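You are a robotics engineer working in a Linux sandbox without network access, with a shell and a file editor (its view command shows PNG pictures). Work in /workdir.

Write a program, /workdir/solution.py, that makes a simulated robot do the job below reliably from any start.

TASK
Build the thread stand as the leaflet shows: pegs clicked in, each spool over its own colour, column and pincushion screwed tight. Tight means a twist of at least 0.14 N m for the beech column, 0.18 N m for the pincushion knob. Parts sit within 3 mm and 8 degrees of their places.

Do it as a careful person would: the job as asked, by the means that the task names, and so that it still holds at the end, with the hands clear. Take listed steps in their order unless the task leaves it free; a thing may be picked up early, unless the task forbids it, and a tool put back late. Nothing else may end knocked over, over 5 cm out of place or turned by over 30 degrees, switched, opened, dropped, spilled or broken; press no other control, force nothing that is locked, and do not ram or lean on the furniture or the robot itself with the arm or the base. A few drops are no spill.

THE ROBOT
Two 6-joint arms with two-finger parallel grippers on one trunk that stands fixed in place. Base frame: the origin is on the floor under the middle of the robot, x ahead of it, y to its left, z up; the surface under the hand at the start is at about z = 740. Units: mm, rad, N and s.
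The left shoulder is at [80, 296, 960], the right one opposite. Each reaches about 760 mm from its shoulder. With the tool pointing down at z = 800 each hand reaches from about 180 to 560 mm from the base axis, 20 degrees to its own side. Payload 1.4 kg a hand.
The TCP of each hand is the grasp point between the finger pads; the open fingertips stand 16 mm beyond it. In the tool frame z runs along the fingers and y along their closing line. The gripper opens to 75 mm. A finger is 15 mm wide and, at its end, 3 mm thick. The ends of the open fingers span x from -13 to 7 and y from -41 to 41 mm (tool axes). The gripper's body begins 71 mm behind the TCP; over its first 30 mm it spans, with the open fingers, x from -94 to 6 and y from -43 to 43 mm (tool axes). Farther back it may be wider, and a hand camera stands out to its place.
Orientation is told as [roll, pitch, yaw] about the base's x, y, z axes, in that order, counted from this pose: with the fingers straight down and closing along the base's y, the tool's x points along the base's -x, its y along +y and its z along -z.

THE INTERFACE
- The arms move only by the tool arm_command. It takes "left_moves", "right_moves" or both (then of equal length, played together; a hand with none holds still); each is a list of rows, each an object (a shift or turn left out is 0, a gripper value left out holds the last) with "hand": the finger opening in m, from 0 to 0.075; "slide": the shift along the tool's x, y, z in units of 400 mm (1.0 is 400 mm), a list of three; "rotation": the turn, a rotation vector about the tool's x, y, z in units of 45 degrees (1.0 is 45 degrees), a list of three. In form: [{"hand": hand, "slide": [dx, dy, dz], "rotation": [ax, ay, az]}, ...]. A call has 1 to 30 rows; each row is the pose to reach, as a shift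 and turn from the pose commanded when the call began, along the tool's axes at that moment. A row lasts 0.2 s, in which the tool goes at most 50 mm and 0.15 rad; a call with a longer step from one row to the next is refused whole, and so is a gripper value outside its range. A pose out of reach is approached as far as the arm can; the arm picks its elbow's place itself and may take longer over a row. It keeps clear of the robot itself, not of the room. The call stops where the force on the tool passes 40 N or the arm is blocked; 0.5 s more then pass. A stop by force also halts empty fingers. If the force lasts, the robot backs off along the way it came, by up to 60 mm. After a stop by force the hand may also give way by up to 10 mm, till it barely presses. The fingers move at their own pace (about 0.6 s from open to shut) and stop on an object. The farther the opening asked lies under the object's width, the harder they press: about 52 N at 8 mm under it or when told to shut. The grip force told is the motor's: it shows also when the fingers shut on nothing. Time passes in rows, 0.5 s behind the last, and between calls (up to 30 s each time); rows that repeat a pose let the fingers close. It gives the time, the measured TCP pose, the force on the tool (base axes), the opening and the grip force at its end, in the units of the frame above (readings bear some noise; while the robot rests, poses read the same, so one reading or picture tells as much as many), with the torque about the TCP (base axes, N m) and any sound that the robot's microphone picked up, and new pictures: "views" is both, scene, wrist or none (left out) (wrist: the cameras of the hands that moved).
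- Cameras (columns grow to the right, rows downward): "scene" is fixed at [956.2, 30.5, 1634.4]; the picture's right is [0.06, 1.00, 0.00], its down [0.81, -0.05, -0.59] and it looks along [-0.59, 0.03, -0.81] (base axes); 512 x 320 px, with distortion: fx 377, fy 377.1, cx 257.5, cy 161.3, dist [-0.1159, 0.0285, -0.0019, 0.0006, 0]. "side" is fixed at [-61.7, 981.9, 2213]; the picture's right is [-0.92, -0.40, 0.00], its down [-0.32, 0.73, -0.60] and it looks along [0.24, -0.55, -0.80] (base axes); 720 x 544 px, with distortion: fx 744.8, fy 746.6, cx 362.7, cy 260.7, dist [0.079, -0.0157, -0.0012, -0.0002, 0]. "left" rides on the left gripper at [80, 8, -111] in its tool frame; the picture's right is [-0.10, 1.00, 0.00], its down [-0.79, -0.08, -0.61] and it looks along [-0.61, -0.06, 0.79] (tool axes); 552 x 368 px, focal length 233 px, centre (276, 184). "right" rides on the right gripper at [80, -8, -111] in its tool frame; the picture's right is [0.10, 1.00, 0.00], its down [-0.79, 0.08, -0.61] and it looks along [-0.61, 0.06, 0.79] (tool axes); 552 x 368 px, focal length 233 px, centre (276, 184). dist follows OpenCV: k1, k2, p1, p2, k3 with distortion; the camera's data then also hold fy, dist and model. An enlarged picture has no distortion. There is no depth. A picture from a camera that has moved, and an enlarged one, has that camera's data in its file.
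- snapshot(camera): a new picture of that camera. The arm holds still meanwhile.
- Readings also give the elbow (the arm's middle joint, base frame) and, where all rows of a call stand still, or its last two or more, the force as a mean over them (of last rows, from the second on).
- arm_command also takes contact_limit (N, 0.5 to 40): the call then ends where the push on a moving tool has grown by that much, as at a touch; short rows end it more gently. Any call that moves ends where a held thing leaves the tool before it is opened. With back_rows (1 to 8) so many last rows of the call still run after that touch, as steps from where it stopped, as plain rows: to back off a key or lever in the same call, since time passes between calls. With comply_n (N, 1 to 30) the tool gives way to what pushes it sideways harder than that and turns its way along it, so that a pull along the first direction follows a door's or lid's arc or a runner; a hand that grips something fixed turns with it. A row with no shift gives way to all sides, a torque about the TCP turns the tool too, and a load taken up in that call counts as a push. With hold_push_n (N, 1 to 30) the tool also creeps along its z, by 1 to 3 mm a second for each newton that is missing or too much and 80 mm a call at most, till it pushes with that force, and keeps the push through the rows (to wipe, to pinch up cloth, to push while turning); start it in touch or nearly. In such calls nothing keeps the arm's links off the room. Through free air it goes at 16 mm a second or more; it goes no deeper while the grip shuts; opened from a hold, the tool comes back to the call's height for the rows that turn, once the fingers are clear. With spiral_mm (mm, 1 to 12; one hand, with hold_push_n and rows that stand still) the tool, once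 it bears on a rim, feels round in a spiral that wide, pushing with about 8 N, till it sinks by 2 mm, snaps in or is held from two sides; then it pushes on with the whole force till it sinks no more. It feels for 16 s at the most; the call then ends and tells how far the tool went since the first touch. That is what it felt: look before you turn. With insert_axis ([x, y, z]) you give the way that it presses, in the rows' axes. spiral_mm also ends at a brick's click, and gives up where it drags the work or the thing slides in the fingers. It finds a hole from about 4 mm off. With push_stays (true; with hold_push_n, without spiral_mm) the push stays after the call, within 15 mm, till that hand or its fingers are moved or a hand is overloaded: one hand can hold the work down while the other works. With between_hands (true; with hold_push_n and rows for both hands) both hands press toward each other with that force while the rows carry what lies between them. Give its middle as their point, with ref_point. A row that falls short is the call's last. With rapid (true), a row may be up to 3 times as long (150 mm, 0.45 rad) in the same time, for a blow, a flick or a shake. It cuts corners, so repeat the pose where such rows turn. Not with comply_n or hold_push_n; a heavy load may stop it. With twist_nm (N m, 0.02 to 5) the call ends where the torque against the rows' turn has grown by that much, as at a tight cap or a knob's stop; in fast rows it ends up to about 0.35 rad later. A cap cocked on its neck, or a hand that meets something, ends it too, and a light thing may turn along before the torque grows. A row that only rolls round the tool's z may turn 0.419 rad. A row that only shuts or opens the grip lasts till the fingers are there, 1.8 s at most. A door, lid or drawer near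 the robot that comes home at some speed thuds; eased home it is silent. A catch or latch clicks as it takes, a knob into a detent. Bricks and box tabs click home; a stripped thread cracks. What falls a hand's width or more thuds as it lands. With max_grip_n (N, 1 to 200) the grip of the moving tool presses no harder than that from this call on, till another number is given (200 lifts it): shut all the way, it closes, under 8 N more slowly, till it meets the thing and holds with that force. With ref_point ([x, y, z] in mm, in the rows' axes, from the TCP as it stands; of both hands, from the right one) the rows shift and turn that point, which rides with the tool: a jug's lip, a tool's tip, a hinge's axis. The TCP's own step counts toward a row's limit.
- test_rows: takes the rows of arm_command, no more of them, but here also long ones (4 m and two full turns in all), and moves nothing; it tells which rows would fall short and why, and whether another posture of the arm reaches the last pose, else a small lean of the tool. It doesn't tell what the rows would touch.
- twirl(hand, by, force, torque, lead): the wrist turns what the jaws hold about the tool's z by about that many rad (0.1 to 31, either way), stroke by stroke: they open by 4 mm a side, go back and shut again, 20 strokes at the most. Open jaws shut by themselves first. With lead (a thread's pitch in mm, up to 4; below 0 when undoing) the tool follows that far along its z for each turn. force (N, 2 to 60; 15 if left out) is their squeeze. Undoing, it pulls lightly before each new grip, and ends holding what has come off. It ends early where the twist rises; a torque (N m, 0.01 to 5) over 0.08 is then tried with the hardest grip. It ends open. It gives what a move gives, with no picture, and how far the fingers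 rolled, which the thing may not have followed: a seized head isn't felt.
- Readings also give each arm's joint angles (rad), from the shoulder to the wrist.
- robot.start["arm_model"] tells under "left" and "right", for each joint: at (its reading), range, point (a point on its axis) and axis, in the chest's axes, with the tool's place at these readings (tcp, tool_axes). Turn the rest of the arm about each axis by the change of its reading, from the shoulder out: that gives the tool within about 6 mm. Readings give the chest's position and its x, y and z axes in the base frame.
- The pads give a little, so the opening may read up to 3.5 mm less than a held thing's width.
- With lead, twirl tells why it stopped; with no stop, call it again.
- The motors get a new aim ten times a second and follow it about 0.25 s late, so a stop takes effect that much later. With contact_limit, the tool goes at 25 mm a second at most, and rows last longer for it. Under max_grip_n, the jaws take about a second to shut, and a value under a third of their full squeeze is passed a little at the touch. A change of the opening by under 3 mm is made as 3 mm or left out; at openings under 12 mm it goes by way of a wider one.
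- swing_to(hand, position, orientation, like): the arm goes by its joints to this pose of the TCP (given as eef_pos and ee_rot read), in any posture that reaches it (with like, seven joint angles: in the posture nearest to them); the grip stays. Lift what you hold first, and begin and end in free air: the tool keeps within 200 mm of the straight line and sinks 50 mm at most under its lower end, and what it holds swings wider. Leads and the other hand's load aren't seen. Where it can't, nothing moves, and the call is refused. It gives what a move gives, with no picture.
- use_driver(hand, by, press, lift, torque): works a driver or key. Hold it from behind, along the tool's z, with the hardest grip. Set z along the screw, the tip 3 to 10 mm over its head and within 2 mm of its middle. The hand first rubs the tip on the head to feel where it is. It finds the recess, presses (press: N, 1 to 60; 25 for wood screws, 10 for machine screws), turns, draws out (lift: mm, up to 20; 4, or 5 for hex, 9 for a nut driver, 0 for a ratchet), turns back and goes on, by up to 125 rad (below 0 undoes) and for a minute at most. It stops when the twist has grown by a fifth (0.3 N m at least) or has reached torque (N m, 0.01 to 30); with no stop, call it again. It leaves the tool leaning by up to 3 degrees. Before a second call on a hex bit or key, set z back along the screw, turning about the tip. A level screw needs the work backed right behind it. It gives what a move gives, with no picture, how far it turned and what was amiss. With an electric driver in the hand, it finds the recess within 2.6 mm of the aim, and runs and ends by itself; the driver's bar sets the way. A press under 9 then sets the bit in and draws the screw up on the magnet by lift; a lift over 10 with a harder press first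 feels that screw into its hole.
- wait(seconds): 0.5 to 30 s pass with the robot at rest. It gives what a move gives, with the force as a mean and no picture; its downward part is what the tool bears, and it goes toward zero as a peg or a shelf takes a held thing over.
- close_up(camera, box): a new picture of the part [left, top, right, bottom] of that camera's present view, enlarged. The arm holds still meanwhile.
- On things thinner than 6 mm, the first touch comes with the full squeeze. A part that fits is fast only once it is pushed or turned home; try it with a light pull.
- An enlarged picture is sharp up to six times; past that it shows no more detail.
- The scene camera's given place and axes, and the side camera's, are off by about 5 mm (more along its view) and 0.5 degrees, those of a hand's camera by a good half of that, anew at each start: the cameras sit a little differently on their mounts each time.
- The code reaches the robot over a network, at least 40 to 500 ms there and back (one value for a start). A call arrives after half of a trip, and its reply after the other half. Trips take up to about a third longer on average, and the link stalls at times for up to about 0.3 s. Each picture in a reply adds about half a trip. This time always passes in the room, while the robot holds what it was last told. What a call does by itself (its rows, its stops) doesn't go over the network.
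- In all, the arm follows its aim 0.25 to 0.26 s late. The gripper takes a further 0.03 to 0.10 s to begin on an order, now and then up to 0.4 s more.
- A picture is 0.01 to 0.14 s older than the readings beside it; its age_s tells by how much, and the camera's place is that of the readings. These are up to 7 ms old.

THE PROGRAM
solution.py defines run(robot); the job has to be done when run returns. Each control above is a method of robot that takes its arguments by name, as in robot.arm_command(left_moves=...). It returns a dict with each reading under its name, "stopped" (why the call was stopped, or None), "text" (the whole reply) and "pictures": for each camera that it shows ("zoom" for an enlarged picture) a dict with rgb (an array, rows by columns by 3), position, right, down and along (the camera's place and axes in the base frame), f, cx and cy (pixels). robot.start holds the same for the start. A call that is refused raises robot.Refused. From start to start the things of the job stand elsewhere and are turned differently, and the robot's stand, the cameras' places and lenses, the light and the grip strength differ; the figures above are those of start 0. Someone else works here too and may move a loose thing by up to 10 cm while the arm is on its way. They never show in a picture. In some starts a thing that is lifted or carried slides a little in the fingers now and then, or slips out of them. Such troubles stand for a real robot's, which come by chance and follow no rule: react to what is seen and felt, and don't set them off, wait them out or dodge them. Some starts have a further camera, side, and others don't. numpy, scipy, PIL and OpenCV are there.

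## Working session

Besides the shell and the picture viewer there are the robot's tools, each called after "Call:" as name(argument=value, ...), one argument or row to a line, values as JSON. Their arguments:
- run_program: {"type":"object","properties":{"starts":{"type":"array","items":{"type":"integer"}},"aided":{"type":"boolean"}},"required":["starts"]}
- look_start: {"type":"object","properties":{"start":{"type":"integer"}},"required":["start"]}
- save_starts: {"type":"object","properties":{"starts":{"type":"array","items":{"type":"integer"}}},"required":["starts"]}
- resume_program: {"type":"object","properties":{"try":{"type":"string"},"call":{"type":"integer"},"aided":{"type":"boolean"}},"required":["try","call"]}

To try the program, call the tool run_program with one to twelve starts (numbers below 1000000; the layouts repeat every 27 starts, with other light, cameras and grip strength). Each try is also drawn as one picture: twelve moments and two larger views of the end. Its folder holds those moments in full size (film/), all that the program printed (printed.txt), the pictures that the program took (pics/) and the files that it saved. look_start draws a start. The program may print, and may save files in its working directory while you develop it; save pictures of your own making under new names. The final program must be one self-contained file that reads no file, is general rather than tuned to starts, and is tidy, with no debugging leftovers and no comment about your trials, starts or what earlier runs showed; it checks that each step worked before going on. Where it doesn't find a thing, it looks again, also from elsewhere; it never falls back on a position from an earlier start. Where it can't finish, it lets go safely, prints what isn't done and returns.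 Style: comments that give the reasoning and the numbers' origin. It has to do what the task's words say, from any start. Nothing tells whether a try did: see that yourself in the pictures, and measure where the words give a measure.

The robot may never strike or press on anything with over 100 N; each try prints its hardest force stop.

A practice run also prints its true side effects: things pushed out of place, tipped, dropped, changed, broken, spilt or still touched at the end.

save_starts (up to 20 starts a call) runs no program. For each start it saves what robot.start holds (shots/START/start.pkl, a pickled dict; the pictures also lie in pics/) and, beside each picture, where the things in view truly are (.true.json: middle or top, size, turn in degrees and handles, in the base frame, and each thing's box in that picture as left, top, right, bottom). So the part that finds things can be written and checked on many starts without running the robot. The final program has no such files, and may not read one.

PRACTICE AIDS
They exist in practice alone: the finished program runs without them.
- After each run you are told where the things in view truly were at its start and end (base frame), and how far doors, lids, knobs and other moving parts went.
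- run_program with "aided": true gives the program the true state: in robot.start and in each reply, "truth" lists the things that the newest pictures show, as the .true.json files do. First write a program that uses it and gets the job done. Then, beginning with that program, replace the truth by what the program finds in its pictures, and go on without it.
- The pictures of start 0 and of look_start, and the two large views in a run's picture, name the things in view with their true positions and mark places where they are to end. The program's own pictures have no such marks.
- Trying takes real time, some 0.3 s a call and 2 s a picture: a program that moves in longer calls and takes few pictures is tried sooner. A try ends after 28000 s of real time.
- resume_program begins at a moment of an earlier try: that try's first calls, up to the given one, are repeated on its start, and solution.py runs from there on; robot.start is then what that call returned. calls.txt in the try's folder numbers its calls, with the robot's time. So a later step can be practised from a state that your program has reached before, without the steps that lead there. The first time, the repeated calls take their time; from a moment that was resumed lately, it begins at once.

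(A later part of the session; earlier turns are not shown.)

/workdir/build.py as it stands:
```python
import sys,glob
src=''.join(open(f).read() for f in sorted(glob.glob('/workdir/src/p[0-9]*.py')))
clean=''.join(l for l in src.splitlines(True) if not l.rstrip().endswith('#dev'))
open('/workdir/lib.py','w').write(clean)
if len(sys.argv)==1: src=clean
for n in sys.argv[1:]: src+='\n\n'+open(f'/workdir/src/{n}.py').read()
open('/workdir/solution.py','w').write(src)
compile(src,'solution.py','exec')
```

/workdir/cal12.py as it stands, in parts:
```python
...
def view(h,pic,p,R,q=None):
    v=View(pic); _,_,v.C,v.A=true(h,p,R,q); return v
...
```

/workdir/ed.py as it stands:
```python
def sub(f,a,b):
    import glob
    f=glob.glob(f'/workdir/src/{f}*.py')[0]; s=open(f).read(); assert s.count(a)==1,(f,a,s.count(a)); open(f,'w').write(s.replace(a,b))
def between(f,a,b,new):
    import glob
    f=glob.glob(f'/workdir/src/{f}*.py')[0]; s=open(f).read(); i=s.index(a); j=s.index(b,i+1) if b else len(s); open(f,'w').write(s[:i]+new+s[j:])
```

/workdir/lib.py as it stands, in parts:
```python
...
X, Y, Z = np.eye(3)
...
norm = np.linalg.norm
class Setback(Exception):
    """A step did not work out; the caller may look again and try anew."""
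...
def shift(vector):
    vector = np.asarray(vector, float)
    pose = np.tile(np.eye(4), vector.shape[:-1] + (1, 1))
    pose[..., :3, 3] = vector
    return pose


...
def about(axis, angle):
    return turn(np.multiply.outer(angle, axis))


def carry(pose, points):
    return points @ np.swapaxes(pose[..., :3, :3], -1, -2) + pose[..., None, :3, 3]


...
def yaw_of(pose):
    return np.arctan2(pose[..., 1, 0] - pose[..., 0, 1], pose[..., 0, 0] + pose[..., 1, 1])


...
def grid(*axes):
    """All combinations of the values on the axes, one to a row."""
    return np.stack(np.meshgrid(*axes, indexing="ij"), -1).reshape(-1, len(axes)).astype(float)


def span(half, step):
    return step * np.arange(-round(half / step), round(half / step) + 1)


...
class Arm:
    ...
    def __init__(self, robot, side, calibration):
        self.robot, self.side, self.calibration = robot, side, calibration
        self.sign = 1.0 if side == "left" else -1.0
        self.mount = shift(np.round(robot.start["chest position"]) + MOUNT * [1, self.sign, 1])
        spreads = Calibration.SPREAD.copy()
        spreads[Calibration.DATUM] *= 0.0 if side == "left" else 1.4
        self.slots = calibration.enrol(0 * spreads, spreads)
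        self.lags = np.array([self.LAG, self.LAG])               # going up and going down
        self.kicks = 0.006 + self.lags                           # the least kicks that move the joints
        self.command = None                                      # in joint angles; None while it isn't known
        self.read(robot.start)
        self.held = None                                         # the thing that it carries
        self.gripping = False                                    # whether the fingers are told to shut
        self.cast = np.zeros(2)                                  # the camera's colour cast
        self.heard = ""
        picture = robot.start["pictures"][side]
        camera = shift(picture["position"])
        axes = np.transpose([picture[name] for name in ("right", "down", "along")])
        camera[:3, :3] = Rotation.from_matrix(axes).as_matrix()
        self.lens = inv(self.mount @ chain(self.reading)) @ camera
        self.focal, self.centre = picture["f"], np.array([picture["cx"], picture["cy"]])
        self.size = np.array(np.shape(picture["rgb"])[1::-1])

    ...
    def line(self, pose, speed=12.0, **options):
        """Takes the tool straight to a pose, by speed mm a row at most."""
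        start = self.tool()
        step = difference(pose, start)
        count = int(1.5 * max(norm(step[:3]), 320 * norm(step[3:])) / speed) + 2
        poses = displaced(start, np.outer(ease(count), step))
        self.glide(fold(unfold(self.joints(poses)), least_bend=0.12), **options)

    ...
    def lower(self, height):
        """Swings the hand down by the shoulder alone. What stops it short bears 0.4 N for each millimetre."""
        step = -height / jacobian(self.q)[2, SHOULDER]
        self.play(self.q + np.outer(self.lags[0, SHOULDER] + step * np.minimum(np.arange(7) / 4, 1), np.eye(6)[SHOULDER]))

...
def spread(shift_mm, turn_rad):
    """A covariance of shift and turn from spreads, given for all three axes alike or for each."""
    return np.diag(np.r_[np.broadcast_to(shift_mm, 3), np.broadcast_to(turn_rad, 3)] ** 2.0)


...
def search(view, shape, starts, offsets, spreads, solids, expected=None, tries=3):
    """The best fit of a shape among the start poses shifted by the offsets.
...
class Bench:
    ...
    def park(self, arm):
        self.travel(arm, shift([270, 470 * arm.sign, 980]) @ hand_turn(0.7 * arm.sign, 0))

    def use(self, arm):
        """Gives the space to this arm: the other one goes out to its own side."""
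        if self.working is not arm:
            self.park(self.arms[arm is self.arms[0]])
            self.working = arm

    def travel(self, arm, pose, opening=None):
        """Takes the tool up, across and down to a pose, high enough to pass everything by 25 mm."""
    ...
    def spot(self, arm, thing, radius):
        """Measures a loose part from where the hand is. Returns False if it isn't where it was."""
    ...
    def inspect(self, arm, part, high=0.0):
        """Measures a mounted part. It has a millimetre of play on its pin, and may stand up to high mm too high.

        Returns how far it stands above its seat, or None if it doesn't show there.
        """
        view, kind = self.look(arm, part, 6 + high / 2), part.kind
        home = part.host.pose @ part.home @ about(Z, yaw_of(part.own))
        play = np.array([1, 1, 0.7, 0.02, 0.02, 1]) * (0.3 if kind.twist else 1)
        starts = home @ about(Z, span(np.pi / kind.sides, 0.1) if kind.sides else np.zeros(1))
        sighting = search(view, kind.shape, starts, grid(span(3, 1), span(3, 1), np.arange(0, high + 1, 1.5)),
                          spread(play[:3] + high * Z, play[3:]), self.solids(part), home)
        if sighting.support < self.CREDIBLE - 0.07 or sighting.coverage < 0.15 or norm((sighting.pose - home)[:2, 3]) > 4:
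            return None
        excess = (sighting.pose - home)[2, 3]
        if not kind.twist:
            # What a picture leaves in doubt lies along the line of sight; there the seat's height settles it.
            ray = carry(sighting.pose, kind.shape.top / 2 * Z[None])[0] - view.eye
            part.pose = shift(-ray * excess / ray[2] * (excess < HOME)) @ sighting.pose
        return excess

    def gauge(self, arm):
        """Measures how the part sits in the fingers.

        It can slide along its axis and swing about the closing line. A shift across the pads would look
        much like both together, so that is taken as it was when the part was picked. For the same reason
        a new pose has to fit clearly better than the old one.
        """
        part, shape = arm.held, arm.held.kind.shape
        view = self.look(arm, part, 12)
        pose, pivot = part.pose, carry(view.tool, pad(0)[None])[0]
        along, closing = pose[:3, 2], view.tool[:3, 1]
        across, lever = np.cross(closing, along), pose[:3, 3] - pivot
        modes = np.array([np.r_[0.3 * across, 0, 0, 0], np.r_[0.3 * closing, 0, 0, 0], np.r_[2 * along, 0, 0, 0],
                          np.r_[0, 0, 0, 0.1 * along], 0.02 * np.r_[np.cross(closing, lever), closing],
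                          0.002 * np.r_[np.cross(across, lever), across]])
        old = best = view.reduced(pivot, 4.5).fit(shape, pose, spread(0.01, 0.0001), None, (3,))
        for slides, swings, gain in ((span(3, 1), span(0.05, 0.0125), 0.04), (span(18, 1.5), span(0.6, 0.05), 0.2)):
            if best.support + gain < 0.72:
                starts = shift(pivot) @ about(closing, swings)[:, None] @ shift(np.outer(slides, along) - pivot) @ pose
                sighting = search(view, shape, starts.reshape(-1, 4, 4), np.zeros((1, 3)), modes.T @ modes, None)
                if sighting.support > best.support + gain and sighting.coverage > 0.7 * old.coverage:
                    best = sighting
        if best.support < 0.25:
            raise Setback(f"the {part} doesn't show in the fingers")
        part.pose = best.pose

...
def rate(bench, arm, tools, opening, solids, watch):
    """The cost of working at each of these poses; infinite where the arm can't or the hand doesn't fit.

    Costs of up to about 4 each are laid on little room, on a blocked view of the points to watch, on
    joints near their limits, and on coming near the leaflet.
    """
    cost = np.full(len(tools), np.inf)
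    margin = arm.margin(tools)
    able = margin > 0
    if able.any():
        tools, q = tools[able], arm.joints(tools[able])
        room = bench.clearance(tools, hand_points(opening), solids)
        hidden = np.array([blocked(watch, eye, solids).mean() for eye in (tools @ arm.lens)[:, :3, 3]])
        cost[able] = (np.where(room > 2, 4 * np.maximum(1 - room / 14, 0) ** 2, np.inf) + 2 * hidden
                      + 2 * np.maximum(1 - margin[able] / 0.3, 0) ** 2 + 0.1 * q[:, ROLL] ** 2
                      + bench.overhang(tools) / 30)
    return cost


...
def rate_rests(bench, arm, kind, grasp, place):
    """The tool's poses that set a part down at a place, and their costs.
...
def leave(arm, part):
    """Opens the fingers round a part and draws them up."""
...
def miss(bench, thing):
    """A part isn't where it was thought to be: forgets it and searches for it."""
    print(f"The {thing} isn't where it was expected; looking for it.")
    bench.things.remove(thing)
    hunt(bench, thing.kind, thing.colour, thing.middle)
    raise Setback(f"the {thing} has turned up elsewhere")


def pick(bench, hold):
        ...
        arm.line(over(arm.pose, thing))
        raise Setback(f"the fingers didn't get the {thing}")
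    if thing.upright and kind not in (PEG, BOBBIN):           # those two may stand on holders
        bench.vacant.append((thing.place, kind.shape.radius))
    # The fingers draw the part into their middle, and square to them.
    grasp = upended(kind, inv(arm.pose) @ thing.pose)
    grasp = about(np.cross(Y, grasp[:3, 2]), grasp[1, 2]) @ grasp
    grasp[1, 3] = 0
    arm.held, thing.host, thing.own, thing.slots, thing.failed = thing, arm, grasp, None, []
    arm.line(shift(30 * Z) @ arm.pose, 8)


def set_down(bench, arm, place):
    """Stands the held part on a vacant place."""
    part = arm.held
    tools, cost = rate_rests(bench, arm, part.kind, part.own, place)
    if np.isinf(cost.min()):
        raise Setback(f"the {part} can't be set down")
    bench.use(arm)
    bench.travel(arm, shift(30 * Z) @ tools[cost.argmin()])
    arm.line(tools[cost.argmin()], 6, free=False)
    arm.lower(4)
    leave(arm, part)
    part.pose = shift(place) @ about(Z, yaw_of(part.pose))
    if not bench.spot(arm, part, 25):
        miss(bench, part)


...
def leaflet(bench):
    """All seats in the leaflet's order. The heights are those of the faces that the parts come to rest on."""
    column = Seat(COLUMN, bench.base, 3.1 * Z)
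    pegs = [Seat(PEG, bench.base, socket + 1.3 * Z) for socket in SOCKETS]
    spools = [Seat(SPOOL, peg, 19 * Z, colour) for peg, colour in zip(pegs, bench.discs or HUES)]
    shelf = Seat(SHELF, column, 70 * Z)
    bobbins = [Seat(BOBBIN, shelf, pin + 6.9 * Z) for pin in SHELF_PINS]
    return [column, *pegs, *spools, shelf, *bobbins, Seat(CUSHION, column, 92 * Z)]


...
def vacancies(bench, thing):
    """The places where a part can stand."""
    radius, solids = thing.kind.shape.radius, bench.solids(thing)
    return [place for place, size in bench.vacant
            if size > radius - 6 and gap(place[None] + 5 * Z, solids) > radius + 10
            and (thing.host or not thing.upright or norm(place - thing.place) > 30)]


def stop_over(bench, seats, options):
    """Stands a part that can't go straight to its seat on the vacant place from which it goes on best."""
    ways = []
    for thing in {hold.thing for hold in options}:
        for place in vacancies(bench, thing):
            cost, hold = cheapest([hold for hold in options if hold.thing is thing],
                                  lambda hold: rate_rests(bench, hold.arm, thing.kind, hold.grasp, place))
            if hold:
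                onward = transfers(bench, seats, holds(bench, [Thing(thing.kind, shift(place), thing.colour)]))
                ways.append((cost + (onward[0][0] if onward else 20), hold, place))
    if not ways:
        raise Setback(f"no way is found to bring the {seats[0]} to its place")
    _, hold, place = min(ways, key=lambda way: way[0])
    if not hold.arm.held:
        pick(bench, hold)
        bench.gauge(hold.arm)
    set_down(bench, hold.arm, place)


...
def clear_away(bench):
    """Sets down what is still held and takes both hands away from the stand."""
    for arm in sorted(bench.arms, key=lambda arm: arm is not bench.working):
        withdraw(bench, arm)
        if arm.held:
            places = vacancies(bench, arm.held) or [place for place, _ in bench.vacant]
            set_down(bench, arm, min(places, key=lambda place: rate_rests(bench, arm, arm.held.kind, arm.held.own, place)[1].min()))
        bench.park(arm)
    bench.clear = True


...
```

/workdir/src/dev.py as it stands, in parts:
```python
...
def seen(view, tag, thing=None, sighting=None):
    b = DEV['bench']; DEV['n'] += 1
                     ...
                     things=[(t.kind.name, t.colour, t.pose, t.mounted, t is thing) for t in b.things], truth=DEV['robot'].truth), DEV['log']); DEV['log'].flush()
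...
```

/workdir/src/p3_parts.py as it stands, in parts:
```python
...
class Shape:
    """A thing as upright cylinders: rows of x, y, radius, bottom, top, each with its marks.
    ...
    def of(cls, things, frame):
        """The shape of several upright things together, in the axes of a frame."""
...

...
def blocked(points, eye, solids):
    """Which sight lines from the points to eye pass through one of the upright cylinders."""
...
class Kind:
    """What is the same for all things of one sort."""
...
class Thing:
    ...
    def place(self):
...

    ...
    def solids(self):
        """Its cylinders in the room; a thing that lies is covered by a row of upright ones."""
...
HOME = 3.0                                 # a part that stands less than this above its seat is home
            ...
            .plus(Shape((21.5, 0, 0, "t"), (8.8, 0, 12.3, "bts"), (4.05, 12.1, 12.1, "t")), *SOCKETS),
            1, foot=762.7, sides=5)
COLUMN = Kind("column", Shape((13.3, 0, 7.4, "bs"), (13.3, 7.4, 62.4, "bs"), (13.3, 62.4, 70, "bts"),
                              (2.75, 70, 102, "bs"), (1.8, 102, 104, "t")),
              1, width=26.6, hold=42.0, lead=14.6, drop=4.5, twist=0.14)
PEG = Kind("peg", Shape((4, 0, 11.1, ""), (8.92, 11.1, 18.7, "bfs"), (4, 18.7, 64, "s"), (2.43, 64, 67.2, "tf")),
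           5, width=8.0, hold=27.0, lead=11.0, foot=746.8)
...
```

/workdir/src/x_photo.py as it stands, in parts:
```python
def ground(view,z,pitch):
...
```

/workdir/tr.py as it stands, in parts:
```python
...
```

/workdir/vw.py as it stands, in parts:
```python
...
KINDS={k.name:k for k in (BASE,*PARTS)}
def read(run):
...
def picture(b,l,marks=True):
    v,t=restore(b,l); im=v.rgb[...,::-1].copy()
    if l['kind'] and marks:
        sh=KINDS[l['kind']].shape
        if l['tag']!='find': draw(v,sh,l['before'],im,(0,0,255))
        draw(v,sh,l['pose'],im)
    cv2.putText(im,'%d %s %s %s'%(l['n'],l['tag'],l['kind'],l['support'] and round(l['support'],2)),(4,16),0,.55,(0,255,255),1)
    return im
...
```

```bash
cd /workdir && grep -n -B6 -A8 "#50 inspect" runs/021_start1/notes.txt | cut -c1-170; python3 - <<'E'
from vw import *
b,L=read('021_start1'); print([t for t in L[1]['truth'] if t['name'][:5] in ('threa','bobbi','pink ','cotto')])
E
```

```text
133-     #48 base base sup 0.68 cov 0.82 [ 0.2 -1.  -0.7] [ 0.   0.  -0.1] T(505 45 760 y-85 t0)
134-   shut column 25.7
135-   piece 0 [ 1.5  1.4 -0.8] [ 0.1 -0.3  1.6] z 818.7 F [10.5 -8.1  5.9] Mz 0.24 w 25.7 lag [  3  14  40   7 -38 -38]
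136-   piece 1 [ 1.6  2.8 -0.8] [-0.2 -0.4  6.6] z 818.6 F [11.1 -7.8  6.4] Mz 1.16 w 25.7 lag [   2   18   34   16  -59 -120]
137-   screwed 25.411993909037463 1.02 False
138-     #49 base base sup 0.72 cov 0.77 [ 5.1  1.7 -2.1] [0.1 0.4 0. ] T(505 45 760 y-85 t0)
139:     #50 inspect column sup 0.30 cov 1.00 [-0.   0.1  0.8] [-0.   0.2 -7.1] T(505 45 818 y-131 t0)
140-   excess None
141-     #51 base base sup 0.69 cov 0.77 [ 0.8  0.  -0.4] [0.1 0.3 0.1] T(505 45 760 y-85 t0)
142-     #52 inspect column sup 0.46 cov 1.00 [-0.1 -0.1  1.3] [  0.1  -0.2 -13.4] T(505 45 818 y-131 t0)
143-   excess 1.285748400341845
144-PLAN peg call 227 t=485 real 582 [(np.float64(0.3), 'left', np.float64(0.0)), (np.float64(0.4), 'left', 10), (np.float64(0.8), 'left', 20), (np.float64(0.8), 'left', 
145-     #53 spot peg sup 0.76 cov 1.00 [ 1.7 -2.1 -0.1] [ 0.5 -0.1 -0. ] T(408 323 780 y-88 t0)
146-      new slots peg True
147-     #54 spot peg sup 0.74 cov 1.00 [ 0.1  0.6 -0.1] [ 0.4 -0.1 -0. ] T(408 323 780 y-88 t0)
[{'name': 'thread stand base', 'centre': [505.0, 45.0, 760.0], 'size': [180.0, 180.0, 40.0], 'yaw': -86.0, 'tilt': 0, 'foot_top_z': [740.0, 780.0]}, {'name': 'cotton spool', 'centre': [510.0, -274.0, 764.0], 'size': [30.0, 29.0, 40.0], 'yaw': -140.0, 'tilt': 0, 'foot_top_z': [744.0, 784.0]}, {'name': 'cotton spool', 'centre': [344.0, -111.0, 760.0], 'size': [30.0, 29.0, 40.0], 'yaw': -165.0, 'tilt': 0, 'foot_top_z': [740.0, 780.0]}, {'name': 'cotton spool', 'centre': [606.0, -296.0, 764.0], 'size': [30.0, 29.0, 40.0], 'yaw': 179.0, 'tilt': 0, 'foot_top_z': [744.0, 784.0]}, {'name': 'cotton spool', 'centre': [382.0, -245.0, 764.0], 'size': [30.0, 29.0, 40.0], 'yaw': 37.0, 'tilt': 0, 'foot_top_z': [744.0, 784.0]}, {'name': 'cotton spool', 'centre': [386.0, -329.0, 764.0], 'size':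 [30.0, 29.0, 40.0], 'yaw': 167.0, 'tilt': 0, 'foot_top_z': [744.0, 784.0]}, {'name': 'bobbin shelf', 'centre': [594.0, 278.0, 757.0], 'size': [94.0, 94.0, 26.0], 'yaw': -68.0, 'tilt': 0, 'foot_top_z': [744.0, 770.0]}, {'name': 'pink bobbin', 'centre': [536.0, -198.0, 750.0], 'size': [21.0, 21.0, 12.0], 'yaw': 144.0, 'tilt': 0, 'foot_top_z': [744.0, 756.0]}, {'name': 'pink bobbin', 'centre': [579.0, -229.0, 750.0], 'size': [21.0, 21.0, 12.0], 'yaw': -164.0, 'tilt': 0, 'foot_top_z': [744.0, 756.0]}, {'name': 'pink bobbin', 'centre': [548.0, -354.0, 750.0], 'size': [21.0, 21.0, 12.0], 'yaw': 1.0, 'tilt': 0, 'foot_top_z': [744.0, 756.0]}]
```

```bash
cd /workdir && cat > e.py <<'E'
from ed import *
between('p3','COLUMN = Kind','PEG = Kind','''COLUMN = Kind("column", Shape((13.5, 0, 8, "bs"), (13.5, 8, 62.6, "bs"), (13.5, 62.6, 70.6, "bts"),
                              (2.85, 70.6, 102.5, "bs"), (1.85, 102.5, 104.5, "t")),
              1, width=27.0, hold=42.0, lead=14.4, drop=4.5, twist=0.14)
''')
sub('p3','foot=762.7','foot=762.6')
sub('p9','bench.base, 3.1 * Z','bench.base, 3.3 * Z'); sub('p9','column, 70 * Z','column, 70.6 * Z'); sub('p9','column, 92 * Z','column, 92.6 * Z')
between('p5','        play = np.array([1, 1, 0.7','    def gauge','''        starts = home @ about(Z, span(np.pi / kind.sides, 0.1) if kind.sides else np.zeros(1))
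        sighting = search(view, kind.shape, starts, grid(span(3, 1), span(3, 1), np.arange(0, high + 1, 1.5)),
                          spread((1, 1, 0.7 + high), (0.02, 0.02, 1)), self.solids(part), home)
        seen(view, "inspect", part, sighting)  #dev
        offset = (sighting.pose - home)[:3, 3]
        if sighting.support < self.CREDIBLE - 0.07 or sighting.coverage < 0.15 or norm(offset[:2]) > 4:
            return None
        # What a picture leaves in doubt lies along the line of sight. A screwed part has no play, so its
        # axis settles that; for the others it is the seat's height, if they are near it.
        ray = carry(sighting.pose, kind.shape.top / 2 * Z[None])[0] - view.eye
        if kind.twist:
            return offset[2] - ray[2] * (offset[:2] @ ray[:2]) / (ray[:2] @ ray[:2])
        part.pose = shift(-ray * offset[2] / ray[2] * (offset[2] < HOME)) @ sighting.pose
        return offset[2]

''')
sub('p7','''blocked(watch, eye, solids).mean()''','''blocked(watch, eye, solids + (0, 0, 2.5, 0, 0)).mean()''')
sub('p7','np.inf) + 2 * hidden','np.inf) + 4 * hidden')
sub('p8','''    arm.held, thing.host, thing.own, thing.slots, thing.failed = thing, arm, grasp, None, []
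''','''    arm.held, arm.source = thing, arm.pose
    thing.host, thing.own, thing.slots, thing.failed = arm, grasp, None, []
''')
between('p8','def set_down','''

# ----''','''def set_down(bench, arm, tool):
    """Lets go of the held part at a pose of the tool at which it touches the ground."""
    bench.use(arm)
    bench.travel(arm, shift(30 * Z) @ tool)
    arm.line(tool, 6, free=False)
    arm.lower(4)
    leave(arm, arm.held)


def stand_on(bench, arm, place):
    """Stands the held part on a vacant place."""
    part = arm.held
    tools, cost = rate_rests(bench, arm, part.kind, part.own, place)
    if np.isinf(cost.min()):
        raise Setback(f"the {part} can't be set down")
    set_down(bench, arm, tools[cost.argmin()])
    part.pose = shift(place) @ about(Z, yaw_of(part.pose))
    if not bench.spot(arm, part, 25):
        miss(bench, part)
''')
sub('p9','set_down(bench, hold.arm, place)','stand_on(bench, hold.arm, place)')
between('p9','''            places = vacancies(bench, arm.held) or''','        bench.park(arm)','''            set_down(bench, arm, arm.source)
''')
sub('p9','Sets down what is still held and','Puts back what is still held and')
sub('p2','''        self.held = None                                         # the thing that it carries
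''','''        self.held, self.source = None, None                      # what it carries, and its pose when it took that
''')
E
python3 e.py; python3 build.py dev; python3 mock.py 0 12 2>&1 | tail -8 | cut -c1-200; python3 build.py dev
```

```text
0 t=1189 calls 396 cpu 15 n17 coL10 (0.0) [L0:171] peL10 (0.2) peL10 (0.2) peL0 (0.3) peL0 (0.1) peL0 (0.1) spR30 (1.6) spL20 (0.0) spR20 (0.0) spR20 (0.0) spR10 (0.0) shL10 (0.0) boL10 (1.2) boR30 (1
12 t=1178 calls 388 cpu 17 n17 coL0 (0.0) [L0:171] peL0 (0.2) peL0 (0.2) peL0 (0.1) peL0 (0.1) peL0 (0.1) spR10 (0.0) spR10 (0.0) spR0 (0.0) spR0 (0.0) spR0 (0.0) shL10 (0.0) boR0 (1.1) boR0 (1.0) boR
```

Call:
run_program(
  starts=[0,1,7,12],
  aided=true,
)

```text
start 0: the program ran to its end; ended at 1405 s after 760 calls; force stops 0; side effects: none; picture: runs/024_start0/film.png
truly, at the start (base frame, mm): thread stand base middle [443.0, 81.0, 760.0], turned 92.0 degrees; cotton spool middle [465.0, -230.0, 764.0], turned 163.0 degrees; cotton spool middle [432.0, -152.0, 764.0], turned 121.0 degrees; cotton spool middle [553.0, -238.0, 764.0], turned 16.0 degrees; cotton spool middle [560.0, -296.0, 764.0], turned -127.0 degrees; cotton spool middle [348.0, -185.0, 764.0], turned 80.0 degrees; bobbin shelf middle [536.0, 305.0, 757.0], turned -68.0 degrees; pink bobbin middle [386.0, -108.0, 758.0], turned -173.0 degrees; pink bobbin middle [416.0, -326.0, 750.0], turned -180.0 degrees; pink bobbin middle [334.0, -301.0, 750.0], turned -86.0 degrees; beech column middle [547.0, 435.0, 796.0], turned -88.0 degrees; spool peg middle [347.0, 435.0, 780.0], turned -88.0 degrees; spool peg middle [349.0, 350.0, 780.0], turned -88.0 degrees; spool peg middle [352.0, 265.0, 780.0], turned -88.0 degrees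; spool peg middle [428.0, 397.0, 780.0], turned -88.0 degrees; spool peg middle [431.0, 307.0, 780.0], turned -88.0 degrees
truly, at the end (base frame, mm): thread stand base middle [443.0, 81.0, 760.0], turned 92.0 degrees; cotton spool middle [504.0, 82.0, 803.0], turned -126.0 degrees; cotton spool middle [460.0, 141.0, 803.0], turned 150.0 degrees; cotton spool middle [391.0, 114.0, 803.0], turned 55.0 degrees; cotton spool middle [394.0, 42.0, 803.0], turned -86.0 degrees; cotton spool middle [463.0, 22.0, 803.0], turned 96.0 degrees; bobbin shelf middle [443.0, 82.0, 849.0], turned -105.0 degrees; pink bobbin middle [418.0, 57.0, 849.0], turned 176.0 degrees; pink bobbin middle [416.0, -326.0, 750.0], turned -180.0 degrees; pink bobbin middle [334.0, -301.0, 750.0], turned -86.0 degrees; beech column middle [443.0, 81.0, 818.0], turned -127.0 degrees; spool peg middle [391.0, 115.0, 798.0], turned -71.0 degrees; spool peg middle [505.0, 82.0, 798.0], turned -125.0 degrees; spool peg middle [460.0, 140.0, 798.0], turned -46.0 degrees; spool peg middle [394.0, 43.0, 798.0], turned -167.0 degrees; spool peg middle [464.0, 22.0, 798.0], turned -132.0 degrees
The column is on.
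The peg is on.
The peg is on.
The peg is on.
The peg is on.
The peg is on.
The red spool is on.
The yellow spool is on.
The green spool is on.
The white spool is on.
The blue spool is on.
The base isn't where it was expected; looking for it.
Setback: the base has been found again.
The shelf is on.
The base isn't where it was expected; looking for it.
Setback: the base has been found again.
The base isn't where it was expected; looking for it.
Setback: the base has been found again.
The base isn't where it was expected; looking for it.
Setback: the base has been found again.
The base isn't where it was expected; looking for it.
Setback: the base has been found again.
The base isn't where it was expected; looking for it.
Setback: the base has been found again.
The base isn't where it was expected; looking for it.
Setback: the base has been found again.
The base isn't where it was expected; looking for it.
Setback: the base has been found again.
The base isn't where it was expected; looking for it.
Setback: the base has been found again.
The base isn't where it was expected; looking for it.
Setback: the base has been found again.
The base isn't where it was expected; looking for it.
Setback: the base has been found again.
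The base isn't where it was expected; looking for it.
Setback: the base has been found again.
The base isn't where it was expected; looking for it.
Setback: the base has been found again.
The base isn't where it was expected; looking for it.
Setback: the base has been found again.
Not done: bobbin, bobbin, bobbin, pincushion.

start 1: the program ran to its end; ended at 2222 s after 1069 calls; force stops 0; side effects: none; picture: runs/024_start1/film.png
truly, at the start (base frame, mm): thread stand base middle [505.0, 45.0, 760.0], turned -86.0 degrees; cotton spool middle [510.0, -274.0, 764.0], turned -140.0 degrees; cotton spool middle [344.0, -111.0, 760.0], turned -165.0 degrees; cotton spool middle [606.0, -296.0, 764.0], turned 179.0 degrees; cotton spool middle [382.0, -245.0, 764.0], turned 37.0 degrees; cotton spool middle [386.0, -329.0, 764.0], turned 167.0 degrees; bobbin shelf middle [594.0, 278.0, 757.0], turned -68.0 degrees; pink bobbin middle [536.0, -198.0, 750.0], turned 144.0 degrees; pink bobbin middle [579.0, -229.0, 750.0], turned -164.0 degrees; pink bobbin middle [548.0, -354.0, 750.0], turned 1.0 degrees; beech column middle [606.0, 408.0, 796.0], turned -88.0 degrees; spool peg middle [406.0, 408.0, 780.0], turned -88.0 degrees; spool peg middle [408.0, 323.0, 780.0], turned -88.0 degrees; spool peg middle [410.0, 238.0, 780.0], turned -88.0 degrees; spool peg middle [487.0, 370.0, 780.0], turned -88.0 degrees; spool peg middle [489.0, 280.0, 780.0], turned -88.0 degrees
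truly, at the end (base frame, mm): thread stand base middle [505.0, 45.0, 760.0], turned -86.0 degrees; cotton spool middle [442.0, 40.0, 803.0], turned -113.0 degrees; cotton spool middle [490.0, -15.0, 803.0], turned -146.0 degrees; cotton spool middle [558.0, 12.0, 803.0], turned -138.0 degrees; cotton spool middle [552.0, 85.0, 803.0], turned 42.0 degrees; cotton spool middle [481.0, 102.0, 803.0], turned -146.0 degrees; bobbin shelf middle [504.0, 44.0, 849.0], turned -87.0 degrees; pink bobbin middle [538.0, 45.0, 861.0], turned 179.0 degrees; pink bobbin middle [539.0, 45.0, 849.0], turned -121.0 degrees; pink bobbin middle [488.0, 12.0, 849.0], turned 131.0 degrees; beech column middle [505.0, 45.0, 818.0], turned -130.0 degrees; spool peg middle [443.0, 40.0, 798.0], turned 141.0 degrees; spool peg middle [481.0, 102.0, 798.0], turned -85.0 degrees; spool peg middle [552.0, 85.0, 798.0], turned -100.0 degrees; spool peg middle [490.0, -16.0, 798.0], turned -132.0 degrees; spool peg middle [558.0, 12.0, 798.0], turned -143.0 degrees
The column is on.
The peg is on.
The peg is on.
The peg is on.
The peg is on.
The peg is on.
The blue spool is on.
The green spool is on.
The white spool is on.
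The red spool is on.
The yellow spool is on.
The shelf is on.
The bobbin isn't where it was expected; looking for it.
Setback: no bobbin can be found.
The bobbin is on.
The base isn't where it was expected; looking for it.
Setback: the base has been found again.
The bobbin is on.
Setback: no bobbin can be found.
Setback: no bobbin can be found.
Setback: it found no way there; nothing moved.
Setback: it found no way there; nothing moved.
Setback: it found no way there; nothing moved.
Setback: it found no way there; nothing moved.
Setback: it found no way there; nothing moved.
Setback: it found no way there; nothing moved.
Setback: it found no way there; nothing moved.
Setback: it found no way there; nothing moved.
Setback: it found no way there; nothing moved.
Setback: it found no way there; nothing moved.
Setback: it found no way there; nothing moved.
Setback: it found no way there; nothing moved.
Setback: it found no way there; nothing moved.
Setback: it found no way there; nothing moved.
Setback: it found no way there; nothing moved.
Setback: it found no way there; nothing moved.
Setback: it found no way there; nothing moved.
Setback: it found no way there; nothing moved.
Not done: bobbin, pincushion.

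start 7: the program ran to its end; ended at 1051 s after 433 calls; force stops 0; side effects: none; picture: runs/024_start7/film.png
truly, at the start (base frame, mm): thread stand base middle [364.0, 42.0, 760.0], turned 162.0 degrees; cotton spool middle [316.0, -182.0, 764.0], turned -92.0 degrees; cotton spool middle [458.0, -153.0, 764.0], turned -91.0 degrees; cotton spool middle [350.0, -324.0, 764.0], turned -23.0 degrees; cotton spool middle [294.0, -315.0, 764.0], turned 133.0 degrees; cotton spool middle [253.0, -208.0, 764.0], turned 100.0 degrees; bobbin shelf middle [456.0, 309.0, 757.0], turned -72.0 degrees; pink bobbin middle [445.0, -111.0, 750.0], turned -19.0 degrees; pink bobbin middle [376.0, -271.0, 750.0], turned 136.0 degrees; pink bobbin middle [308.0, -251.0, 750.0], turned -13.0 degrees; beech column middle [475.0, 438.0, 796.0], turned -92.0 degrees; spool peg middle [276.0, 450.0, 780.0], turned -92.0 degrees; spool peg middle [273.0, 365.0, 780.0], turned -92.0 degrees; spool peg middle [269.0, 280.0, 780.0], turned -92.0 degrees; spool peg middle [354.0, 407.0, 780.0], turned -92.0 degrees; spool peg middle [351.0, 317.0, 780.0], turned -92.0 degrees
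truly, at the end (base frame, mm): thread stand base middle [364.0, 42.0, 760.0], turned 162.0 degrees; cotton spool middle [316.0, -182.0, 764.0], turned -92.0 degrees; cotton spool middle [458.0, -153.0, 764.0], turned -91.0 degrees; cotton spool middle [350.0, -324.0, 764.0], turned -23.0 degrees; cotton spool middle [294.0, -315.0, 764.0], turned 133.0 degrees; cotton spool middle [253.0, -208.0, 764.0], turned 100.0 degrees; bobbin shelf middle [456.0, 309.0, 757.0], turned -72.0 degrees; pink bobbin middle [445.0, -111.0, 750.0], turned -19.0 degrees; pink bobbin middle [376.0, -271.0, 750.0], turned 136.0 degrees; pink bobbin middle [308.0, -251.0, 750.0], turned -13.0 degrees; beech column middle [364.0, 42.0, 818.0], turned -123.0 degrees; spool peg middle [314.0, 79.0, 798.0], turned 122.0 degrees; spool peg middle [426.0, 42.0, 798.0], turned -84.0 degrees; spool peg middle [270.0, 280.0, 780.0], turned -92.0 degrees; spool peg middle [383.0, -17.0, 798.0], turned -75.0 degrees; spool peg middle [384.0, 101.0, 798.0], turned -118.0 degrees
The column is on.
The peg isn't where it was expected; looking for it.
Setback: the peg has turned up elsewhere.
The peg is on.
The peg is on.
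The peg is on.
The peg is on.
The peg isn't where it was expected; looking for it.
Setback: the peg has turned up elsewhere.
The peg isn't where it was expected; looking for it.
Setback: the peg has turned up elsewhere.
Setback: no way is found to bring the peg to its place.
Setback: no way is found to bring the peg to its place.
Setback: no way is found to bring the peg to its place.
Setback: no way is found to bring the peg to its place.
Setback: no way is found to bring the peg to its place.
Setback: no way is found to bring the peg to its place.
Setback: no way is found to bring the peg to its place.
Setback: no way is found to bring the peg to its place.
Setback: no way is found to bring the peg to its place.
Setback: no way is found to bring the peg to its place.
Setback: no way is found to bring the peg to its place.
Setback: no way is found to bring the peg to its place.
Not done: peg, white spool, red spool, yellow spool, green spool, blue spool, shelf, bobbin, bobbin, bobbin, pincushion.

start 12: the program ran to its end; ended at 1669 s after 746 calls; force stops 0; side effects: none; picture: runs/024_start12/film.png
truly, at the start (base frame, mm): thread stand base middle [321.0, -3.0, 760.0], turned -36.0 degrees; cotton spool middle [280.0, -239.0, 764.0], turned -87.0 degrees; cotton spool middle [325.0, -196.0, 764.0], turned -28.0 degrees; cotton spool middle [380.0, -353.0, 764.0], turned -167.0 degrees; cotton spool middle [471.0, -300.0, 764.0], turned -60.0 degrees; cotton spool middle [319.0, -359.0, 764.0], turned 41.0 degrees; bobbin shelf middle [479.0, 259.0, 757.0], turned -70.0 degrees; pink bobbin middle [209.0, -212.0, 750.0], turned 175.0 degrees; pink bobbin middle [339.0, -299.0, 750.0], turned -127.0 degrees; pink bobbin middle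 [373.0, -247.0, 750.0], turned -168.0 degrees; beech column middle [493.0, 389.0, 796.0], turned -90.0 degrees; spool peg middle [293.0, 393.0, 780.0], turned -90.0 degrees; spool peg middle [294.0, 308.0, 780.0], turned -90.0 degrees; spool peg middle [294.0, 223.0, 780.0], turned -90.0 degrees; spool peg middle [373.0, 353.0, 780.0], turned -90.0 degrees; spool peg middle [374.0, 263.0, 780.0], turned -90.0 degrees
truly, at the end (base frame, mm): thread stand base middle [321.0, -3.0, 760.0], turned -36.0 degrees; cotton spool middle [284.0, -53.0, 803.0], turned -52.0 degrees; cotton spool middle [357.0, -53.0, 803.0], turned -38.0 degrees; cotton spool middle [381.0, 16.0, 803.0], turned -115.0 degrees; cotton spool middle [320.0, 59.0, 803.0], turned -8.0 degrees; cotton spool middle [261.0, 17.0, 803.0], turned 128.0 degrees; bobbin shelf middle [321.0, -4.0, 849.0], turned -114.0 degrees; pink bobbin middle [209.0, -212.0, 750.0], turned 175.0 degrees; pink bobbin middle [328.0, 28.0, 853.0], turned 43.0 degrees; pink bobbin middle [373.0, -247.0, 750.0], turned -168.0 degrees; beech column middle [321.0, -3.0, 818.0], turned 142.0 degrees; spool peg middle [262.0, 16.0, 798.0], turned 159.0 degrees; spool peg middle [285.0, -53.0, 798.0], turned -147.0 degrees; spool peg middle [320.0, 59.0, 798.0], turned -82.0 degrees; spool peg middle [358.0, -53.0, 798.0], turned -151.0 degrees; spool peg middle [380.0, 17.0, 798.0], turned -120.0 degrees
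The column is on.
The peg is on.
The peg is on.
The peg is on.
The peg is on.
The peg is on.
The blue spool is on.
The green spool is on.
Setback: the peg doesn't show in its place.
The peg is on.
The red spool is on.
The yellow spool is on.
The white spool is on.
The shelf is on.
The base isn't where it was expected; looking for it.
Setback: the base has been found again.
The base isn't where it was expected; looking for it.
Setback: the base has been found again.
The base isn't where it was expected; looking for it.
Setback: the base has been found again.
The base isn't where it was expected; looking for it.
Setback: the base has been found again.
The base isn't where it was expected; looking for it.
Setback: the base has been found again.
The base isn't where it was expected; looking for it.
Setback: the base has been found again.
The base isn't where it was expected; looking for it.
Setback: the base has been found again.
The base isn't where it was expected; looking for it.
Setback: the base has been found again.
The bobbin isn't where it was expected; looking for it.
Setback: no bobbin can be found.
Not done: bobbin, bobbin, bobbin, pincushion.
```

```bash
cd /workdir && cp -r src src_024; ls -la runs/024_*/views.pkl; for r in 0 1 7 12; do echo == $r $(grep -c MISSED runs/024_start$r/notes.txt) $(grep "pressed.*True" runs/024_start$r/notes.txt | awk '{print $2}'); done; awk '/PLAN shelf/{f=1} f' runs/024_start0/notes.txt | grep -v "orient" | head -75 | sed 's/np.float64//g' | cut -c1-135
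```

```text
-rw-r--r-- 1 agent agent 22451229 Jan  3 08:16 runs/024_start0/views.pkl
-rw-r--r-- 1 agent agent 24423975 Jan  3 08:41 runs/024_start1/views.pkl
-rw-r--r-- 1 agent agent 20774750 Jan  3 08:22 runs/024_start12/views.pkl
-rw-r--r-- 1 agent agent  9981175 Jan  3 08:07 runs/024_start7/views.pkl
== 0 3 14 11 14 11 11
== 1 5 14 8 14 14 14
== 7 0 11 14 11 11
== 12 0 14 17 11 11 14
PLAN shelf call 573 t=1046 real 1485 [((0.6), 'left', 10)]
     #192 spot shelf sup 0.70 cov 0.93 [-3.9 -2.5  1. ] [-0.  -0.2 14.8] T(536 305 757 y-68 t0)
      new slots shelf True
   down [ 1.6 -1.2  2.5] [ 0.3 -0.   0.1]
     #193 spot shelf sup 0.67 cov 0.85 [-0.3 -1.6 -0.3] [ 0.   0.  -4.4] T(536 305 757 y-68 t0)
   aimed [1.  0.8 0.5] [0.3 0.2 4.5]
   shut shelf 20.5
     #194 held shelf sup 0.68 cov 0.81 [-0.  -0.1  0.1] [ 1.2 -0.   6.7] T(532 306 783 y-68 t1)
     #195 held shelf sup 0.65 cov 0.81 [ 0.1 -0.  -0.3] [ 1.6  0.2 10.4] T(445 82 902 y-89 t2)
     #196 base base sup 0.51 cov 0.43 [ 1.5  0.3 -0.5] [ 0.4 -0.2  0.2] T(443 81 760 y92 t0)
   line_up aside 3.0 tilt 0.3 height 18.2
     #197 held shelf sup 0.64 cov 0.81 [-0.  0.  0.] [ 0. -0. -0.] T(446 81 892 y-89 t2)
     #198 base base sup 0.52 cov 0.43 [-0.  -1.5 -0.3] [ 0.4 -0.2 -0.2] T(443 81 760 y92 t0)
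   line_up aside 3.1 tilt 0.3 height 7.7
   aimed [-0.3 -0.3]
     #199 held shelf sup 0.67 cov 0.81 [0. 0. 0.] [ 0. -0. -0.] T(443 79 892 y-89 t2)
     #200 base base sup 0.51 cov 0.43 [ 0.5  1.5 -0.3] [ 0.2 -0.1  0.4] T(443 81 760 y92 t0)
   line_up aside 1.7 tilt 0.6 height 7.7
   aimed [-0.2  0.3]
   lowered [-0.7  0.3 -1.8] [ 0.5 -1.   2.6]
   coaxed [  0.8   1.7 -12.3] [ 0.4 -1.1  3.9]
     #201 base base sup 0.52 cov 0.42 [0.5 0.5 0.1] [ 0.2 -0.1 -0.1] T(443 81 760 y92 t0)
   slid [0.  0.2 1.1] [ 1.2 -1.8  0.6]
     #202 base base sup 0.37 cov 0.76 [-1.  -1.7 -0.4] [-0.1  0.1 -0.3] T(443 81 760 y92 t0)
     #203 find base sup 0.53 cov 1.00 [-0.7 -0.9  0.6] [-0.3 -0.1 -0.3] T(443 81 760 y92 t0)
SETBACK the base has been found again call 608 t=1109 real 1575
     #204 base base sup 0.48 cov 0.94 [-0.2  0.  -0.1] [-0.2  0.3 -0. ] T(443 81 760 y92 t0)
     #205 inspect shelf sup 0.78 cov 0.98 [ 1.3  0.4 -0.5] [-0.2 -0.2 -0.1] T(444 81 849 y-89 t0)
   excess -0.5313022088465686
PLAN bobbin call 610 t=1109 real 1579 [((1.8), 'left', 20), ((1.9), 'left', 20), ((1.9), 'left', 20)]
     #206 spot bobbin sup 0.67 cov 1.00 [-8.6 -0.9  7.5] [-0.  -0.  -0.4] T(386 -108 758 y-173 t0)
      new slots bobbin True
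     #207 spot bobbin sup 0.67 cov 1.00 [1.  2.7 0.4] [ 0.1 -0.   0. ] T(386 -108 758 y-173 t0)
   down [-1.  -0.9 -0.7] [ 0.1 -0.4  0. ]
     #208 spot bobbin sup 0.72 cov 1.00 [-2.  -2.   0.7] [-0.   0.   0.3] T(386 -108 758 y-173 t0)
   aimed [ 0.   1.2 -1.1] [-0.6  0.6 -2.1]
   shut bobbin 18.6
     #209 held bobbin sup 0.74 cov 0.67 [ 0.  -0.1  0.1] [-0.1 -0.4 -0.1] T(383 -107 785 y-167 t0)
     #210 held bobbin sup 0.73 cov 0.67 [ 0. -0.  0.] [-0. -0.  0.] T(430 52 888 y174 t3)
     #211 base base sup 0.52 cov 0.50 [ 0.8 -0.1 -0.8] [-0.   0.1 -0.1] T(443 81 760 y92 t0)
     #212 inspect shelf sup 0.71 cov 0.82 [ 0.1 -0.1 -0.3] [0.2 0.2 0.1] T(444 81 849 y-89 t0)
   line_up aside 4.3 tilt 1.0 height 19.8
     #213 held bobbin sup 0.75 cov 0.67 [ 0. -0.  0.] [-0.  0.  0.] T(430 52 876 y174 t1)
     #214 base base sup 0.52 cov 0.52 [-0.8 -1.  -0.4] [-0.1  0.1 -0.2] T(443 81 760 y92 t0)
     #215 inspect shelf sup 0.71 cov 0.89 [ 0.2 -0.  -0.4] [-0.   0.   0.1] T(444 81 849 y-89 t0)
   line_up aside 3.7 tilt 0.6 height 7.6
   aimed [ 0.2 -0.1]
     #216 held bobbin sup 0.76 cov 0.67 [ 0. -0.  0.] [-0. -0.  0.] T(428 51 876 y174 t1)
     #217 base base sup 0.53 cov 0.51 [-0.1 -1.4 -0.1] [-0.3  0.  -0.2] T(443 81 760 y92 t0)
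     #218 inspect shelf sup 0.72 cov 0.87 [ 0.1  0.2 -0.3] [-0.1  0.   0.1] T(444 81 849 y-89 t0)
   line_up aside 1.0 tilt 0.7 height 7.7
   aimed [-0.4  0.4]
   lowered [-1.2  1.2 -3.9] [-0.5  0.5  2.9]
   coaxed [ -9.    7.8 -15.7] [-2.5  1.1  2.8]
     #219 base base sup 0.41 cov 0.66 [-0.2  1.1  0.5] [-0.3 -0.4  0.3] T(443 81 760 y92 t0)
   slid [-8.8  6.6  2.6] [-2.5  1.1  2.8]
     #220 base base sup 0.38 cov 0.63 [ 0.7 -0.1 -0.5] [-0.6 -0.3  0.1] T(443 81 760 y92 t0)
     #221 find base sup 0.50 cov 1.00 [ 2.4  1.6 -0. ] [ 0.  -0.7  0.3] T(443 81 760 y92 t0)
SETBACK the base has been found again call 650 t=1170 real 1672
     #222 base base sup 0.50 cov 0.93 [0.1 0.3 0.1] [ 0.2 -0.4  0.2] T(443 81 760 y92 t0)
     #223 inspect bobbin sup 0.15 cov 0.61 [-0.   0.1 -3.7] [-0.1  0.   0.2] T(418 57 849 y176 t0)
   excess None
     #224 base base sup 0.42 cov 0.83 [-1.2 -0.9 -0.7] [ 0.1 -0.2 -0.1] T(443 81 760 y92 t0)
     #225 inspect bobbin sup 0.13 cov 0.58 [-0.2  1.  -6.7] [-0.2 -0.1  1.2] T(418 57 849 y176 t0)
   excess None
     #226 base base sup 0.37 cov 0.55 [ 1.  -1.9 -0.2] [-0.5 -0.6 -0.2] T(443 81 760 y92 t0)
     #227 find base sup 0.51 cov 1.00 [ 1.2 -1.3  0.8] [-0.1 -0.7 -0.2] T(443 81 760 y92 t0)
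SETBACK the base has been found again call 659 t=1189 real 1690
     #228 base base sup 0.50 cov 0.93 [0.1 0.1 0.3] [ 0.1 -0.5  0.2] T(443 81 760 y92 t0)
     #229 inspect bobbin sup 0.15 cov 0.62 [ 0.   0.1 -3.8] [0.  0.  1.5] T(418 57 849 y176 t0)
   excess None
     #230 base base sup 0.43 cov 0.84 [-0.2  1.8 -0.5] [ 0.1 -0.2  0.1] T(443 81 760 y92 t0)
     #231 inspect bobbin sup 0.14 cov 0.57 [-0.2  0.9 -7.8] [-0.2 -0.2 -2.9] T(418 57 849 y176 t0)
   excess None
     #232 base base sup 0.38 cov 0.56 [ 0.7 -2.6 -0.5] [-0.7 -0.5 -0. ] T(443 81 760 y92 t0)
```

```bash
cd /workdir && cat > e.py <<'E'
s=open('vw.py').read()
s=s.replace("sh=KINDS[l['kind']].shape","sh=Shape.of(b.stand,b.base.pose) if l['kind']=='base' else KINDS[l['kind']].shape").replace("if l['tag']!='find': draw","if l['kind']!='base': draw")
open('vw.py','w').write(s)
E
python3 e.py; python3 vw.py 024_start0 202 205 218 220 223 226
```

```text
(368, 552, 3)
```

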